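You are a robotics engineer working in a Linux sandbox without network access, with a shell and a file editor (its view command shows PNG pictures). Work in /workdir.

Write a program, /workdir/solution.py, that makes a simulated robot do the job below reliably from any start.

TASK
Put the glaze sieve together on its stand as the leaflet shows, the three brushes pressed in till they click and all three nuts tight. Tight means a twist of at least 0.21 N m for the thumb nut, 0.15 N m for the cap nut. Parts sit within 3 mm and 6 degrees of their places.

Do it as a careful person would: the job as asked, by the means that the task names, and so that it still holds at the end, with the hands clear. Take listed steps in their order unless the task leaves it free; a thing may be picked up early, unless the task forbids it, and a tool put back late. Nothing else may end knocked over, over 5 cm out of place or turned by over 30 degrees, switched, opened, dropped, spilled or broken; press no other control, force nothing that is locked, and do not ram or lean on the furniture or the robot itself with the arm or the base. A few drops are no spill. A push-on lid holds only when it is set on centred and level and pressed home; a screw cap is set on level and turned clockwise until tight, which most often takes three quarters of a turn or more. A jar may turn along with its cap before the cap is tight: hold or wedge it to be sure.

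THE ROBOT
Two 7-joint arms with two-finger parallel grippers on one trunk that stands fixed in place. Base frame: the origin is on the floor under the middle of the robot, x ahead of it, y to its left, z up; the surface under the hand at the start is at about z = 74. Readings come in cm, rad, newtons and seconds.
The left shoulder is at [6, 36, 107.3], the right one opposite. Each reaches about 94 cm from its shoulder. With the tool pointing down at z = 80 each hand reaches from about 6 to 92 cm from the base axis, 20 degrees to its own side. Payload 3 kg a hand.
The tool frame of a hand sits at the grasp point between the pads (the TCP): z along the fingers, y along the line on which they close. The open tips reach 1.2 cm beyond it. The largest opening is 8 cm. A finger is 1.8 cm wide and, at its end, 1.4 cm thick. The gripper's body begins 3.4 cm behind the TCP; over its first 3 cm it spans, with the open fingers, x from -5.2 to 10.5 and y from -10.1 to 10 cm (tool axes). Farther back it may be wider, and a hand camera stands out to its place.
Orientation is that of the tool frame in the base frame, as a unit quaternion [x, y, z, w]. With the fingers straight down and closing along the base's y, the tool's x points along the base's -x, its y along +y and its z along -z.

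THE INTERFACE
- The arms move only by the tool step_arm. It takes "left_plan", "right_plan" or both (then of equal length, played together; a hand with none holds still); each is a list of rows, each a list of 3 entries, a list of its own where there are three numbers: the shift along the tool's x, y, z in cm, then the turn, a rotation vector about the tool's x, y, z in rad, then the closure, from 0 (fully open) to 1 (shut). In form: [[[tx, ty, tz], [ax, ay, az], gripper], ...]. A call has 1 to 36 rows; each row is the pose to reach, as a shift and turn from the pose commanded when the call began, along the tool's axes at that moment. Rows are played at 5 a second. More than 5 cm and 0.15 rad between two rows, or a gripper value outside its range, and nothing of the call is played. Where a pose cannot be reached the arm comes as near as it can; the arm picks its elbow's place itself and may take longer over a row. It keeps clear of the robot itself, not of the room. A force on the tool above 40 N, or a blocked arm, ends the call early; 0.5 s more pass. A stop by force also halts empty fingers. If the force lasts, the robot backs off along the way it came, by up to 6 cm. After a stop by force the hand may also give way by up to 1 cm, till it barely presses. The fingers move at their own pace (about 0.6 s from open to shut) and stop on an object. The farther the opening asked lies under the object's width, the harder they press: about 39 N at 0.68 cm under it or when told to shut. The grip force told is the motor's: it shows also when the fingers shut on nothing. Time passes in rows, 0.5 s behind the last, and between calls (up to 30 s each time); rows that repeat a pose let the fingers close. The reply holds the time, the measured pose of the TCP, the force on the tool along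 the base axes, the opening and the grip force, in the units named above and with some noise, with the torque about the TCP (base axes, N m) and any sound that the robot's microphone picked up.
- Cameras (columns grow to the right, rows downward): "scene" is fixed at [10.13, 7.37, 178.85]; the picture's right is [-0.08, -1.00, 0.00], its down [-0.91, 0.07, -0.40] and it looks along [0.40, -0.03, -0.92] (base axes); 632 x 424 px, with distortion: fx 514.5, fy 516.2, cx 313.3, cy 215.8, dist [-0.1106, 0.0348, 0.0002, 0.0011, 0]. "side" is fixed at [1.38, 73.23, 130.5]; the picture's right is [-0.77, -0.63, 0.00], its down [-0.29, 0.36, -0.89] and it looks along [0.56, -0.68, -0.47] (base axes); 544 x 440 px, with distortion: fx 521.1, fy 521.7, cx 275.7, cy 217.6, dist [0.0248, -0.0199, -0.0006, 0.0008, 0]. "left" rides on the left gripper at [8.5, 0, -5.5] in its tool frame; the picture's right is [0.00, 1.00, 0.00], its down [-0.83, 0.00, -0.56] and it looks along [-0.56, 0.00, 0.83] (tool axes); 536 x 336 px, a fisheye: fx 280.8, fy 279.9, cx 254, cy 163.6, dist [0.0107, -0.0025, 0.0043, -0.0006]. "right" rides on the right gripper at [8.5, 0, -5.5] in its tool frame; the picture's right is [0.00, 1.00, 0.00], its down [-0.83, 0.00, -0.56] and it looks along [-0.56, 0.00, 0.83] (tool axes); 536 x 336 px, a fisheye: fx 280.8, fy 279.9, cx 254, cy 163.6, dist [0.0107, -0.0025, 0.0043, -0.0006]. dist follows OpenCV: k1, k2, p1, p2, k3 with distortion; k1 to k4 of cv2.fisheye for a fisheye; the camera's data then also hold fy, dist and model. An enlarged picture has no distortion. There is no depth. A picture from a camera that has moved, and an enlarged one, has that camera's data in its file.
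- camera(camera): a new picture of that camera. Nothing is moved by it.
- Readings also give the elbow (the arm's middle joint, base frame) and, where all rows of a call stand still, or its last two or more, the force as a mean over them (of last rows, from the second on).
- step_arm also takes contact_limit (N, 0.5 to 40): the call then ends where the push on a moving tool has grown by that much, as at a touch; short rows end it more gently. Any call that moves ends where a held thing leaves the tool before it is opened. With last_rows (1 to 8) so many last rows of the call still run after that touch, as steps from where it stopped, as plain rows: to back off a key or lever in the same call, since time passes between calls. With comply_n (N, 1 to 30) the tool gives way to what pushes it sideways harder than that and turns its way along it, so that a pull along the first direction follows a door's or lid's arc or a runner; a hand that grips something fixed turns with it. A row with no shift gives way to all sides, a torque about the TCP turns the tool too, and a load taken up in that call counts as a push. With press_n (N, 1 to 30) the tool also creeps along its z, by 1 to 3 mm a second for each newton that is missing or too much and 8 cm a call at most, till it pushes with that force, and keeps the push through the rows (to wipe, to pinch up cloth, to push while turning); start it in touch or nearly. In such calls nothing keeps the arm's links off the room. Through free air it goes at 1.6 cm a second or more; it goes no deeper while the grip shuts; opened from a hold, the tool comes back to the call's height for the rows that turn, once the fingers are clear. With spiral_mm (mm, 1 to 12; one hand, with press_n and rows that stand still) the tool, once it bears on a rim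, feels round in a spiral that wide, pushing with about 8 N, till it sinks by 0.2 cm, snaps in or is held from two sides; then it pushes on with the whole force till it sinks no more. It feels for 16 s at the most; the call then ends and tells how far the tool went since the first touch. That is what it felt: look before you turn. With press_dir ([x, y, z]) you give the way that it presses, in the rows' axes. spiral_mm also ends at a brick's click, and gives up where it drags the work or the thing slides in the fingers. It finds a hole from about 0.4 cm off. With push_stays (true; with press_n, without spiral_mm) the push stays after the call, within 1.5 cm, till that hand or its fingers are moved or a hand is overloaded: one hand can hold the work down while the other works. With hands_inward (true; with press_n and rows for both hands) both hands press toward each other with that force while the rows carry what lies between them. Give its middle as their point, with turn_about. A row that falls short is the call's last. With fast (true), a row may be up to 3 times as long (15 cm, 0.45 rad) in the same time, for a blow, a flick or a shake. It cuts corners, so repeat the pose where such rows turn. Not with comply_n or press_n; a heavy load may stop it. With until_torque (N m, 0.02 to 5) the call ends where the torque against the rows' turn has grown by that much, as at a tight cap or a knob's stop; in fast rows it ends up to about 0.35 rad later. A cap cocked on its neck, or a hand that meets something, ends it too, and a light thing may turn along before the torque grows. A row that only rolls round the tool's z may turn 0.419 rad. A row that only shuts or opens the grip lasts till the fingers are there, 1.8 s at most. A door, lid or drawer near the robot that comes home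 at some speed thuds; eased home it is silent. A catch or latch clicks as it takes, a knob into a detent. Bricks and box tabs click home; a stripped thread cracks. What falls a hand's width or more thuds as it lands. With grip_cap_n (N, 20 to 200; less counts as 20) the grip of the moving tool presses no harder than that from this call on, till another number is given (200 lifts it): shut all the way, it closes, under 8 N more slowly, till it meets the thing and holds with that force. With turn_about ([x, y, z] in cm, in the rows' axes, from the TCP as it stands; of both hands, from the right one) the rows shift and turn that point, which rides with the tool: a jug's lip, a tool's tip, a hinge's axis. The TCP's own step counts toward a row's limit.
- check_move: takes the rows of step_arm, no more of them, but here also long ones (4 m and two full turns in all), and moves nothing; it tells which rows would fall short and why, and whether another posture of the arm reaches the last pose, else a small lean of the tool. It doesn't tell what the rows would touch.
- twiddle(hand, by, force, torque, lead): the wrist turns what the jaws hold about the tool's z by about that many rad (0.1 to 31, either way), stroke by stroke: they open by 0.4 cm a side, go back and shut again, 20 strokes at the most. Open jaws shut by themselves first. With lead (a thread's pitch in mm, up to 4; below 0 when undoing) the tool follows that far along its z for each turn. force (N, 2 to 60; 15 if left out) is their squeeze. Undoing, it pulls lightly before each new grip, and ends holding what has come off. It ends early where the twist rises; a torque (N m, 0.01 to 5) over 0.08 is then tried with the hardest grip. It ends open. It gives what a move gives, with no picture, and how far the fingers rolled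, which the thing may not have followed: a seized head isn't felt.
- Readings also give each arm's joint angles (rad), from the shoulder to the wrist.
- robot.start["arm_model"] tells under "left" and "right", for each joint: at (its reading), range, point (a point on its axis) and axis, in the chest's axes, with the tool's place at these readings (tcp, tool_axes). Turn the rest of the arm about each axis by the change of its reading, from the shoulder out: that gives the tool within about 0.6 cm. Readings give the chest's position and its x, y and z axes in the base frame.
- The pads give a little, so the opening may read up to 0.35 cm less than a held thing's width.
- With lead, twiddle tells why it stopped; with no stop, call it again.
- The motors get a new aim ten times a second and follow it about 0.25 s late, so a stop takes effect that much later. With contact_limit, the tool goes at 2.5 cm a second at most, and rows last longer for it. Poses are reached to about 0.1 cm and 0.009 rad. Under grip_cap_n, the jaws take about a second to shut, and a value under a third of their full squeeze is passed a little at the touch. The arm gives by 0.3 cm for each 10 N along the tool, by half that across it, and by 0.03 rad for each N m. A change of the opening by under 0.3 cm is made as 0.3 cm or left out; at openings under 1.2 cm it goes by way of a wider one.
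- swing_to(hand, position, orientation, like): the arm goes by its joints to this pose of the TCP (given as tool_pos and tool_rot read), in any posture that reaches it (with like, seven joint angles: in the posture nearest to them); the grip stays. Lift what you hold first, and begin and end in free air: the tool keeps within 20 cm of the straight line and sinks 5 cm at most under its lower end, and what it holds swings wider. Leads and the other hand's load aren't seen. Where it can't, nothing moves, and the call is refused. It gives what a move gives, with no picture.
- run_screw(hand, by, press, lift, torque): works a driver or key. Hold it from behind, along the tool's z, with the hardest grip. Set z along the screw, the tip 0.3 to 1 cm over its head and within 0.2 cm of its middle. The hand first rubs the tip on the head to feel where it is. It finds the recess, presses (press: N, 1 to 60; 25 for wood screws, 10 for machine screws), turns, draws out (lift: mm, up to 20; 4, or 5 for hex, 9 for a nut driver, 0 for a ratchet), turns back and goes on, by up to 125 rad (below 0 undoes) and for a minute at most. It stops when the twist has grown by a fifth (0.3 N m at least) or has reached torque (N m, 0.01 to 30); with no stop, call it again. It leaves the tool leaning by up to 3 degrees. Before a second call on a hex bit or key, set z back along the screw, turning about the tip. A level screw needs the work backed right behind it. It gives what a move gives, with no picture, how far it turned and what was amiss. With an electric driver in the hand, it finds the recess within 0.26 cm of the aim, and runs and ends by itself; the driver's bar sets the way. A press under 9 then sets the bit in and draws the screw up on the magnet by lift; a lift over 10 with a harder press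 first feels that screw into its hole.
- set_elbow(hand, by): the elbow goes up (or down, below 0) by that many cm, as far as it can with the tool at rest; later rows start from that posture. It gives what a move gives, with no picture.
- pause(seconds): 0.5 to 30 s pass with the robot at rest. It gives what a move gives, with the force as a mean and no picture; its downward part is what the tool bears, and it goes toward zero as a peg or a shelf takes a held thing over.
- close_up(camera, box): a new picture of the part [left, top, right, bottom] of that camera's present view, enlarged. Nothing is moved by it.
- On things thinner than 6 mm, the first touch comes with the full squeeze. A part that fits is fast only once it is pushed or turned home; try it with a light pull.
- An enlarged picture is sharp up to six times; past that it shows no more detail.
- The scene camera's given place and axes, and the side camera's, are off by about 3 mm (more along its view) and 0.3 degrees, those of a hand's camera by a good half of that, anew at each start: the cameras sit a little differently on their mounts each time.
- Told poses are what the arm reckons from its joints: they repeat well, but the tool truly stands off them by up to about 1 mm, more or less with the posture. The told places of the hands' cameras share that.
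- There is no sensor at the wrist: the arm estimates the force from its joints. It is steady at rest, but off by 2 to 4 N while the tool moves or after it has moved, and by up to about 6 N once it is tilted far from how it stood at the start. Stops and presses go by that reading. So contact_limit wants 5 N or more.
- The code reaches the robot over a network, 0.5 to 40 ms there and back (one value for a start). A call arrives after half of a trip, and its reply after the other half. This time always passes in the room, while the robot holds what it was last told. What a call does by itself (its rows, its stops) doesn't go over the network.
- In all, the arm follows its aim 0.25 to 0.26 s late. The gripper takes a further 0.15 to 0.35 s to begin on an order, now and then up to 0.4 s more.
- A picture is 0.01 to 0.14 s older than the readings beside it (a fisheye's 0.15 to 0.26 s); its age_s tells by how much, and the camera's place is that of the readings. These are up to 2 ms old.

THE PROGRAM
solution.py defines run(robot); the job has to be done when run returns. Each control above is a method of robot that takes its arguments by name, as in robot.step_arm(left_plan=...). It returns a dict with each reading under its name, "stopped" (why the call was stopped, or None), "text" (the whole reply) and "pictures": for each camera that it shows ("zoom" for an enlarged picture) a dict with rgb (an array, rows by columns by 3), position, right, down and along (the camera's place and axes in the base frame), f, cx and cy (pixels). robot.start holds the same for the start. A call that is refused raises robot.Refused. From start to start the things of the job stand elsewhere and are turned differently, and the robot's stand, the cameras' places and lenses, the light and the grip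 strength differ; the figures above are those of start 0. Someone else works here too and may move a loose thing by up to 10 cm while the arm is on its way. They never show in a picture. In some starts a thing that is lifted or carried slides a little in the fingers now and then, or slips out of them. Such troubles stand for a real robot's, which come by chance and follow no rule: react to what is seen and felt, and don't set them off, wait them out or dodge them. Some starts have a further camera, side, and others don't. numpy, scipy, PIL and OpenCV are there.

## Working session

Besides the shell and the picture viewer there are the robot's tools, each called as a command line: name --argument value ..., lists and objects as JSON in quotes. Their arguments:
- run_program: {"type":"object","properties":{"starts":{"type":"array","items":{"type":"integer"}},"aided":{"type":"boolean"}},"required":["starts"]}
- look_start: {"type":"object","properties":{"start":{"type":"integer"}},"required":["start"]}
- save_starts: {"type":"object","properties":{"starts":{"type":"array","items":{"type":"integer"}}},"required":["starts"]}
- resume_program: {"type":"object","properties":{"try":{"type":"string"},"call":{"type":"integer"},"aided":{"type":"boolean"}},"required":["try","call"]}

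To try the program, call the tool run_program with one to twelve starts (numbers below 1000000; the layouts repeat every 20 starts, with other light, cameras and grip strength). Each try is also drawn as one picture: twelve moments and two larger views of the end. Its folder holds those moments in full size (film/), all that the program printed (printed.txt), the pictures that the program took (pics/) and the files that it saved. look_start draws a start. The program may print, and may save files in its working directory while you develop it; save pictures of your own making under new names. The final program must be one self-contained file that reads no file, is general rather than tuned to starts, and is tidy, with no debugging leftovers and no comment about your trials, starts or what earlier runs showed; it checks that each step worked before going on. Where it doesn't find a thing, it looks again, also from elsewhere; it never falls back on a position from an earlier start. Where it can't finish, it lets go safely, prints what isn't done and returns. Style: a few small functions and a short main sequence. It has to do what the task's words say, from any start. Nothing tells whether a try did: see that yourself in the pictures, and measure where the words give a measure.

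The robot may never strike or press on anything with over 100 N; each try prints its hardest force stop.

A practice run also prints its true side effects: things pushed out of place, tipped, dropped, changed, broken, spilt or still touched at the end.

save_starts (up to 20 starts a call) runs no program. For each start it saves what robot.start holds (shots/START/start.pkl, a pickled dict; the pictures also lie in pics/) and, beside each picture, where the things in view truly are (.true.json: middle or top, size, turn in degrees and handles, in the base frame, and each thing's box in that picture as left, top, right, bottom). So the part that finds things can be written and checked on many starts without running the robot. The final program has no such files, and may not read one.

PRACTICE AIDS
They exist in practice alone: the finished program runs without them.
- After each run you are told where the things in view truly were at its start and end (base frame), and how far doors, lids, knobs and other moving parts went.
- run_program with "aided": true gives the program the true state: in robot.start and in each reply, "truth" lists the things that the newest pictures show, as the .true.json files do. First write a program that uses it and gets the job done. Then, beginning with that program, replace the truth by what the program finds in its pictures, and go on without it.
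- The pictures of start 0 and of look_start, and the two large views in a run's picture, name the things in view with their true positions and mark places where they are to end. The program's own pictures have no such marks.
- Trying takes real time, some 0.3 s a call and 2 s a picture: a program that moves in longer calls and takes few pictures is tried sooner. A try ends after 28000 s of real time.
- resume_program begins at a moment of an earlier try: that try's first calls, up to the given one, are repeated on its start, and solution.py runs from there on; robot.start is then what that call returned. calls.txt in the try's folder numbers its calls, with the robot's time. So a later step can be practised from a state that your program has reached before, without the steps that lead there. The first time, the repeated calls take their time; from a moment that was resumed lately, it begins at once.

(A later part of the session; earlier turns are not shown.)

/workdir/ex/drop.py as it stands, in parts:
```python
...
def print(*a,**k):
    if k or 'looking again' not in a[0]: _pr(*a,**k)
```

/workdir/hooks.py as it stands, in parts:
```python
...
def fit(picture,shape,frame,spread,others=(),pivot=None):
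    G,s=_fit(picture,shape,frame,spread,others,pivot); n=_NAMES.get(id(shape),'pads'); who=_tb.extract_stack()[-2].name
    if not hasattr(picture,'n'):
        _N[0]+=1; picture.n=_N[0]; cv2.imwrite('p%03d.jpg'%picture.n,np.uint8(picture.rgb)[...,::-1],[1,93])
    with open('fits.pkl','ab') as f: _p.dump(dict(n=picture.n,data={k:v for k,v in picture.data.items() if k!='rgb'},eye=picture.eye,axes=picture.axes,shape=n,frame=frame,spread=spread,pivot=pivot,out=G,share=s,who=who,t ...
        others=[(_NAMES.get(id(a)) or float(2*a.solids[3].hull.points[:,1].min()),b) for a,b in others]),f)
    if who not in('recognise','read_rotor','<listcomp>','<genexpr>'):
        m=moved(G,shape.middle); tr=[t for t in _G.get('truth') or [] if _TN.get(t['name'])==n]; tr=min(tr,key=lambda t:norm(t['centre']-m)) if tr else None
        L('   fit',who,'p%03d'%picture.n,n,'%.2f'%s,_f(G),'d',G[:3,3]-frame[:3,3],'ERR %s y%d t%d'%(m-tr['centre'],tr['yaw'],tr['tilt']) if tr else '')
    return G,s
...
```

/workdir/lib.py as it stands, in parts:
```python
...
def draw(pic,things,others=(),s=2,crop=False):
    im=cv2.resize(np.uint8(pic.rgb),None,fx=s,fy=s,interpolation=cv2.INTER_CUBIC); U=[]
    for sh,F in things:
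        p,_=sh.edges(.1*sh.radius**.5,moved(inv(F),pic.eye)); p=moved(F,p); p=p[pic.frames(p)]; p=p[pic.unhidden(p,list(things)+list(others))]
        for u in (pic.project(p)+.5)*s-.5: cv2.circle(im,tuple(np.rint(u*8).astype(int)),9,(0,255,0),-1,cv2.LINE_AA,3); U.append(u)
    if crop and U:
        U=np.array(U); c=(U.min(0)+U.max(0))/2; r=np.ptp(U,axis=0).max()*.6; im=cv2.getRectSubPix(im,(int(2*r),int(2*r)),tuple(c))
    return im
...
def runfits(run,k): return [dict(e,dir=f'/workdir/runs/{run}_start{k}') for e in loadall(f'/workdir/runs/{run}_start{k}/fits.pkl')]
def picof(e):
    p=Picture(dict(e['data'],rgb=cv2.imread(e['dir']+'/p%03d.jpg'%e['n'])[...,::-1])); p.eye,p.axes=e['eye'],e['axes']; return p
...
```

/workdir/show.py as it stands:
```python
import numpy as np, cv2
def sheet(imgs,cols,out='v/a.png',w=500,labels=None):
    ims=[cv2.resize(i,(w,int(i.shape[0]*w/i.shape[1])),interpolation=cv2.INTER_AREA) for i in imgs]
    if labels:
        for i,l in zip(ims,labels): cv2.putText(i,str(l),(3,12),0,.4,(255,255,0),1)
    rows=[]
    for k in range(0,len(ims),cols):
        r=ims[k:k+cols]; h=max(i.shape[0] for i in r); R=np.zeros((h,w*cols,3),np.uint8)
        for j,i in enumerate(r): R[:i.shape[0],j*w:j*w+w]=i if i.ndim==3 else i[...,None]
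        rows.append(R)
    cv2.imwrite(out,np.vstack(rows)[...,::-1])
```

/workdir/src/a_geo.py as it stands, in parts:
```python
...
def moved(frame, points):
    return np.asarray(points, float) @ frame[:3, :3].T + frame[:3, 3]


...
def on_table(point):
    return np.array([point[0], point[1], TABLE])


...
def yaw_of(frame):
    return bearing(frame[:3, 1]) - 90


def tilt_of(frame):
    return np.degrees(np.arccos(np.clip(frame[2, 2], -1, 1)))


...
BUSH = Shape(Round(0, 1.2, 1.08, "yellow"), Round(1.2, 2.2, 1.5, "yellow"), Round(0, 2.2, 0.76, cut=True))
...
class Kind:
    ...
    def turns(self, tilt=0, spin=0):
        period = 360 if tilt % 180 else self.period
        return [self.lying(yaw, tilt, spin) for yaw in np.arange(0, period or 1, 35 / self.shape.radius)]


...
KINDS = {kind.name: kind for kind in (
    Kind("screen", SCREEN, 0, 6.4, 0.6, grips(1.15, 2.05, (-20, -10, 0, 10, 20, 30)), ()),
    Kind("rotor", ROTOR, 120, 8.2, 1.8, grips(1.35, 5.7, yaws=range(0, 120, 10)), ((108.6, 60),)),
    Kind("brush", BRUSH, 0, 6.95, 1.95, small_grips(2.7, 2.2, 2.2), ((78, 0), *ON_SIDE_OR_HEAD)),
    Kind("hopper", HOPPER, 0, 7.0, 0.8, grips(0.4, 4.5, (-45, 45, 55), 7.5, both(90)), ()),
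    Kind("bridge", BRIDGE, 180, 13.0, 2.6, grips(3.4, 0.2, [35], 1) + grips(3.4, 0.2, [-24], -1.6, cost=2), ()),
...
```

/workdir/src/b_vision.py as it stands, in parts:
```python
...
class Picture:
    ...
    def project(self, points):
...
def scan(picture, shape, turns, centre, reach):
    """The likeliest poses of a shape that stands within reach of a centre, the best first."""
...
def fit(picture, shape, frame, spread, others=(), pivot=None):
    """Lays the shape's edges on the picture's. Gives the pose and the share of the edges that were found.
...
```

```bash
cd /workdir && cat > lt <<'E'
#!/bin/sh
# lt RUN START [n]: terse event log (last n lines)
grep "MOUNT\|DROPPED\|TROUBLE\|in_reach\|stand_down\|slide\|leant\|blocked\|passed its\|left the tool\|REFUSED" runs/$1_start$2/log.txt | sed 's/  */ /g; s/in_reach plan_to_//; s/\. / /g; s/\.\]/]/g' | cut -d' ' -f3- | cut -c1-${W:-130} | tail -${3:-30}
E
chmod +x lt; for s in 109 112 104; do echo == $s; ./lt 033 $s 28; done
```

```text
== 109
148 seat 150 rotor 1.1 left [ 47 -12 81 -67 0 0] [ 63 4 89 -95 0 0]
223 === MOUNT brush call 174
232 seat 24 brush 9.5 right [ 73 -4 77 -60 0 10] [65 7 84 65 0 10]
261 DROPPED brush from h10.4 [69.13 1.34] [([82.2, 8.3, 75.7], 180)]
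261 set_in TROUBLE the brush slipped
270 seat 0 None
270 seat 150 brush 5.0 left [ 42 -24 77 -190 0 10] [65 7 84 55 0 10]
351 === MOUNT brush call 266
351 seat 0 None
361 seat 150 brush 2.8 right [ 53 -34 77 50 -0 10] [ 60 5 84 174 0 10]
381 DROPPED brush from h1.5 [ 53.69 -29.67] [([53.2, -33.2, 75.7], 0)]
381 set_in TROUBLE the brush slipped
391 seat 0 None
391 seat 150 brush 2.8 right [ 53 -33 77 10 0 10] [ 60 5 84 174 0 10]
465 === MOUNT brush call 352
465 seat 0 None
465 open_spot 0 None
479 seat 0 None
479 open_spot 0 None
479 seat 0 None
479 open_spot 0 None
730 seat 0 None
730 open_spot 0 None
737 seat 0 None
737 open_spot 0 None
seat 0 None
open_spot 0 None
fit_brush TROUBLE no hand can get at the brush
== 112
214 seat 150 rotor 1.0 right [ 41 -26 81 65 0 0] [61 -2 89 77 0 0]
279 === MOUNT brush call 197
279 seat 31 brush 6.9 right [ 73 -6 77 -50 0 10] [63 1 84 77 0 10]
301 DROPPED brush from h6.5 [72.29 -5.35] [([71.9, -4.6, 75.3], 78)]
301 set_in TROUBLE the brush slipped
311 seat 0 None
311 seat 150 brush 3.2 right [ 50 -26 77 60 0 10] [63 1 84 77 0 10]
388 === MOUNT brush call 285
388 seat 0 None
388 seat 150 brush 2.7 right [ 55 -41 77 40 0 10] [ 58 -2 84 176 0 10]
413 DROPPED brush from h1.5 [ 55.62 -31.55] [([55.5, -34.4, 75.7], 0)]
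413 set_in TROUBLE the brush slipped
421 seat 0 None
421 seat 150 brush 2.7 right [ 56 -35 77 50 -0 10] [ 58 -2 84 176 0 10]
492 === MOUNT brush call 365
492 seat 0 None
492 open_spot 0 None
507 seat 0 None
507 open_spot 0 None
507 seat 0 None
507 open_spot 0 None
740 seat 0 None
740 open_spot 0 None
747 seat 0 None
747 open_spot 0 None
seat 0 None
open_spot 0 None
fit_brush TROUBLE no hand can get at the brush
== 104
203 === MOUNT rotor call 147
217 seat 150 rotor 0.4 right [ 61 -39 81 55 0 0] [ 64 -13 89 58 0 0]
240 DROPPED rotor from h1.5 [ 61.32 -34.97] [([61.3, -36.2, 78.9], 0)]
240 set_in TROUBLE the rotor slipped
248 seat 150 rotor 0.4 right [ 61 -37 81 54 0 0] [ 64 -13 89 58 0 0]
312 === MOUNT brush call 234
312 seat 56 brush 3.5 right [ 53 -21 77 20 -0 10] [ 66 -11 84 68 0 10]
334 DROPPED brush from h6.7 [ 53.15 -21.21] [([56.6, -18.8, 75.7], 180)]
334 set_in TROUBLE the brush slipped
342 seat 0 None
342 seat 16 brush 7.1 right [ 79 -24 77 -30 0 10] [ 66 -11 84 68 0 10]
421 === MOUNT brush call 330
421 seat 0 None
421 seat 150 brush 2.5 right [ 45 -23 77 60 0 10] [ 60 -13 84 167 0 10]
497 === MOUNT brush call 380
497 seat 0 None
497 open_spot 0 None
510 seat 0 None
510 open_spot 0 None
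510 seat 0 None
510 open_spot 0 None
738 seat 0 None
738 open_spot 0 None
745 seat 0 None
745 open_spot 0 None
seat 0 None
open_spot 0 None
fit_brush TROUBLE no hand can get at the brush
```

```bash
cd /workdir && for s in 115 116; do echo == $s; ./lt 033 $s 60 | uniq -f1 | head -40; done; ./lt 033 101 14; ./lg 033 101 "DROPPED bush" 400 | grep bush | head; grep -A400 "DROPPED bush" runs/033_start101/log.txt | grep "recognise.*bush" | head -12
```

```text
== 115
40 === MOUNT screen call 63
40 seat 150 screen 0.6 left [ 43 29 77 -60 0 0] [ 52 -0 84 -64 0 0]
116 === MOUNT rotor call 92
116 seat 150 rotor 0.2 left [ 38 -10 81 -113 0 0] [ 52 -0 89 -84 0 0]
139 DROPPED rotor from h6.9 [38.44 -9.86] [([47.4, -16.8, 75.4], 109)]
139 set_in TROUBLE the rotor slipped
148 seat 0 None
148 open_spot 0 None
148 open_spot 6 bridge 3.0 right [ 61 -28 76 97 0 35] [ 32 -2 76 120 0 35]
217 stand_down ok
217 seat 2 rotor 4.9 right [ 50 -17 79 157 0 -54] [ 52 -0 89 176 0 55]
232 look_at TROUBLE the rotor is not where it was
232 pick_up TROUBLE the rotor is not where it was
272 seat 2 rotor 6.2 right [ 50 -17 79 157 0 -54] [ 52 -0 89 176 0 55]
357 pick_up TROUBLE the fingers missed the rotor
610 seat 2 rotor 7.0 right [ 50 -17 79 157 0 -54] [ 52 -0 89 176 0 55]
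667 pick_up TROUBLE the fingers missed the rotor
681 seat 2 rotor 8.2 right [ 50 -17 79 157 0 -54] [ 52 -0 89 176 0 55]
pick_up TROUBLE the fingers missed the rotor
seat 2 rotor 9.0 right [ 50 -17 79 157 0 -54] [ 52 -0 89 176 0 55]
seat 2 rotor 8.9 right [ 50 -17 79 158 0 -54] [ 52 -0 89 176 0 55]
pick_up TROUBLE the fingers missed the rotor
== 116
39 === MOUNT screen call 59
39 seat 150 screen 0.7 left [ 37 13 77 -80 0 0] [ 51 -3 84 -66 0 0]
108 === MOUNT rotor call 87
108 seat 150 rotor 0.5 left [ 34 -22 81 -134 0 0] [ 51 -3 89 -56 0 0]
132 DROPPED rotor from h10.4 [ 41.96 -13.5 ] [([32.7, -9.6, 75.4], 109)]
132 set_in TROUBLE the rotor slipped
140 seat 0 None
140 open_spot 0 None
140 seat 0 None
140 open_spot 0 None
424 seat 0 None
424 open_spot 0 None
436 seat 0 None
436 open_spot 0 None
688 seat 0 None
688 open_spot 0 None
452 === MOUNT hopper call 329
463 seat 150 hopper 5.3 left [ 53 37 80 -100 0 55] [ 49 10 87 -113 0 55]
488 DROPPED hopper from h5.4 [52.82 34.92] [([60.8, 36.0, 77.0], 0)]
488 set_in TROUBLE the hopper slipped
498 seat 150 hopper 5.5 left [ 54 39 80 -120 0 55] [ 49 10 87 -113 0 55]
553 === MOUNT bridge call 404
563 seat 2 bridge 6.7 right [ 76 -16 76 106 0 -24] [ 56 6 89 97 0 -24]
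588 DROPPED bridge from h11.9 [ 70.01 -10.05] [([70.8, -9.7, 74.6], 0)]
588 set_in TROUBLE the bridge slipped
597 seat 2 bridge 5.6 right [ 71 -11 76 104 0 -24] [ 56 6 89 97 0 -24]
654 === MOUNT bush call 478
664 seat 42 bush 5.7 left [74 3 76 20 0 0] [ 56 7 90 -73 0 0]
687 DROPPED bush from h7.2 [73.84 3.05] [([75.5, 3.1, 75.4], 68)]
687 set_in TROUBLE the bush slipped
 743 687 DROPPED bush from h7.2 [73.84 3.05] [([75.5, 3.1, 75.4], 68)]
 743 687 set_in TROUBLE the bush slipped
 749  697 recognise p169 bush r3 0.42 [46.79 17.04 74.  ] y0.0 t0.0
 750  697 recognise p170 bush r3 0.36 [75.57  2.98 74.  ] y0.0 t0.0
 782  736 recognise p183 bush r3 0.40 [46.46 17.12 74.  ] y0.0 t0.0
```

```bash
cd /workdir && grep "recognise.*rotor\|step_arm" runs/033_start115/log.txt | sed -n '8,30p' | cut -c1-210; python3 - <<'E'
from lib import *
E=runfits('033',115); ns=sorted({e['n'] for e in E if e['shape']=='ROTOR' and e['eye'][2]<110 and e['n']>70})[:3]; print(ns)
ims=[];lab=[]
for k,ns,sh in ((115,ns,'ROTOR'),(101,[170],'BUSH')):
  E=runfits('033',k)
  for n in ns:
    e=max((e for e in E if e['n']==n and e['shape']==sh),key=lambda e:e['share']); ims.append(draw(picof(e),[(globals()[sh],e['out'])],s=1)); lab.append('%d %.2f'%(n,e['share']))
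F=sorted(glob.glob('runs/033_start101/pics/*_left.png')+glob.glob('runs/033_start101/pics/*_right.png'))
for f in F[-8:-6]: ims.append(cv2.imread(f)[...,::-1].copy()); lab.append(f[-14:])
sheet(ims,3,'v/a.png',450,lab)
E
```

```text
 215  148 recognise p051 rotor r3 0.36 [ 45.5  -15.44  74.  ] y94.6 t0.0
 218  148 recognise p052 rotor r3 0.57 [ 43.51 -14.39  77.44] y-52.7 t109.0
 221  148 recognise p053 rotor r3 0.67 [ 43.52 -14.41  77.38] y-52.4 t108.6
 309  212   step_arm 160 right {'contact_limit': 7} [32.35, -1.74, 75.7] F [0.4, 1.2, 0.3] w 3.38 []
 322  227 recognise p084 rotor r2 0.47 [ 43.84 -14.51  77.38] y-52.3 t108.6
 373  232 recognise p085 rotor r11 0.54 [ 43.88 -14.5   77.38] y-53.1 t108.6
 399  272 recognise p086 rotor r3 0.66 [ 43.52 -14.41  77.38] y-52.4 t108.6
 402  272 recognise p087 rotor r3 0.35 [ 45.52 -15.46  74.  ] y94.7 t0.0
 404  272 recognise p088 rotor r3 0.57 [ 43.51 -14.4   77.44] y-52.8 t109.0
 407  272 recognise p089 rotor r3 0.34 [ 45.26 -15.18  74.  ] y99.2 t0.0
 461  315 recognise p119 rotor r2 0.48 [ 43.8  -14.48  77.38] y-52.1 t108.6
 507  320 recognise p120 rotor r11 0.56 [ 43.85 -14.49  77.42] y-51.3 t108.9
 541  371 recognise p121 rotor r3 0.66 [ 43.53 -14.41  77.38] y-52.4 t108.6
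 544  371 recognise p122 rotor r3 0.35 [ 45.51 -15.46  74.  ] y94.5 t0.0
 548  371 recognise p123 rotor r3 0.57 [ 43.5  -14.39  77.44] y-52.8 t109.0
 552  371 recognise p124 rotor r3 0.38 [ 45.05 -15.21  74.  ] y94.9 t0.0
 705  503 recognise p179 rotor r3 0.31 [ 45.   -15.75  74.  ] y100.8 t0.0
 708  506 recognise p180 rotor r3 0.64 [ 43.46 -14.43  77.38] y-51.8 t108.6
 710  507 recognise p181 rotor r3 0.66 [ 43.46 -14.42  77.38] y-52.1 t108.6
 832  626 recognise p221 rotor r2 0.46 [ 43.84 -14.52  77.38] y-52.3 t108.6
 873  631 recognise p222 rotor r11 0.56 [ 43.88 -14.53  77.42] y-53.1 t108.9
 910  681 recognise p223 rotor r3 0.67 [ 43.53 -14.41  77.38] y-52.4 t108.6
 912  681 recognise p224 rotor r3 0.57 [ 43.51 -14.4   77.43] y-52.7 t109.0
[84, 85, 119]
```

View /workdir/v/a.png

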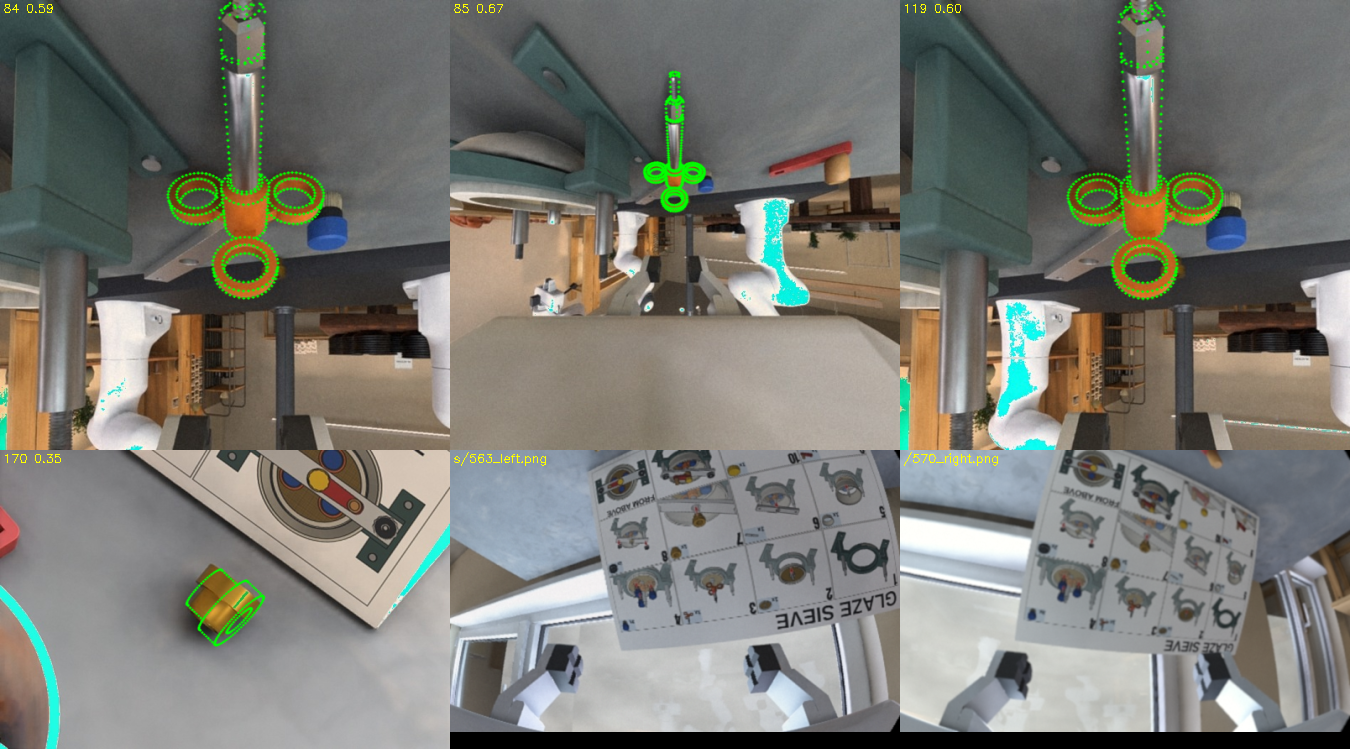

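```bash
cd /workdir && sed -i 's/np.uint8(picture.rgb)/np.uint8(picture.rgb.clip(0,255))/' hooks.py && sed -i 's/np.uint8(pic.rgb)/np.uint8(pic.rgb.clip(0,255))/' lib.py && python3 - <<'E'
from lib import *
E=runfits('033',101); es=[e for e in E if e['n']==170]; p=picof(es[0]); ims=[];lab=[]
print([t for t in es[0]['truth'] if 'bush' in t['name']], p.eye)
for e in es:
    ims.append(draw(p,[(BUSH,e['out'])],s=4,crop=True)); lab.append('t%d y%d %.2f'%(tilt_of(e['out']),yaw_of(e['out']),e['share']))
c=p.project(moved(es[0]['out'],BUSH.middle)); ims.append(cv2.getRectSubPix(np.uint8(p.rgb),(120,120),tuple(c))); lab.append('raw')
sheet(ims,5,'v/a.png',260,lab)
E
```

```text
[{'name': 'brass bush', 'centre': [75.5, 3.1, 75.4], 'size': [3.0, 3.0, 2.2], 'yaw': -48.0, 'tilt': 68, 'foot_top_z': [73.1, 77.6]}] [ 22.9  -19.22 184.93]
```

View /workdir/v/a.png

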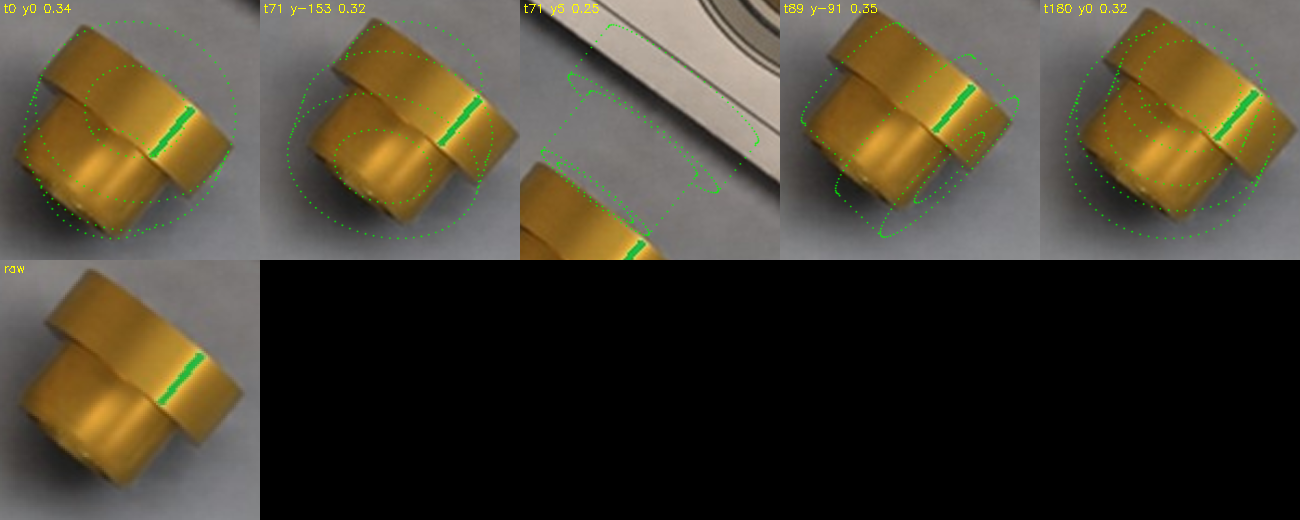

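```bash
cd /workdir && python3 - <<'E'
from lib import *
E=runfits('033',101); es=[e for e in E if e['n']==170]; p=picof(es[0]); k=KINDS['bush']; c=on_table((75.5,3.1)); ims=[];lab=[]
for tilt in (68,):
  for T in k.turns(tilt,0):
    r=scan(p,BUSH,[T],c,2)
    if r:
        m,F=r[0]; G,s=fit(p,BUSH,F,(.15,.15,0,0,0,8)); print(tilt,round(yaw_of(T)),'%.2f %.2f'%(m,s),moved(G,BUSH.middle),round(yaw_of(G)))
        if abs(yaw_of(T))<25: ims.append(draw(p,[(BUSH,G)],s=4,crop=True)); lab.append('%.2f %.2f'%(m,s))
sheet(ims,5,'v/a.png',330,lab)
E
```

```text
68 0 0.36 0.68 [75.29  3.01 75.41] 4
68 19 0.14 0.55 [75.31  2.7  75.41] 3
68 38 0.17 0.40 [74.89  2.98 75.41] 45
68 56 0.18 0.40 [74.88  2.94 75.41] 52
68 75 0.19 0.26 [75.2   1.81 75.41] 72
68 -266 0.22 0.31 [75.51  3.3  75.41] -264
68 -247 0.30 0.37 [75.05  2.91 75.41] -246
68 -228 0.33 0.36 [75.38  2.79 75.41] -230
68 -209 0.30 0.37 [75.32  2.81 75.41] -210
68 -191 0.39 0.38 [75.42  2.99 75.41] -194
68 -172 0.32 0.37 [75.44  3.09 75.41] -179
68 -153 0.39 0.37 [75.39  3.21 75.41] -153
68 -134 0.33 0.38 [75.16  3.29 75.41] -127
68 -115 0.35 0.37 [75.05  3.71 75.41] -119
68 -97 0.28 0.37 [74.87  3.72 75.41] -94
68 -78 0.19 0.33 [75.6   3.09 75.41] -78
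68 -59 0.15 0.35 [75.25  3.48 75.41] -56
68 -40 0.10 0.35 [74.61  3.23 75.41] -37
68 -21 0.09 0.37 [75.34  3.6  75.41] -12
68 -2 0.30 0.68 [75.29  3.09 75.41] 4
```

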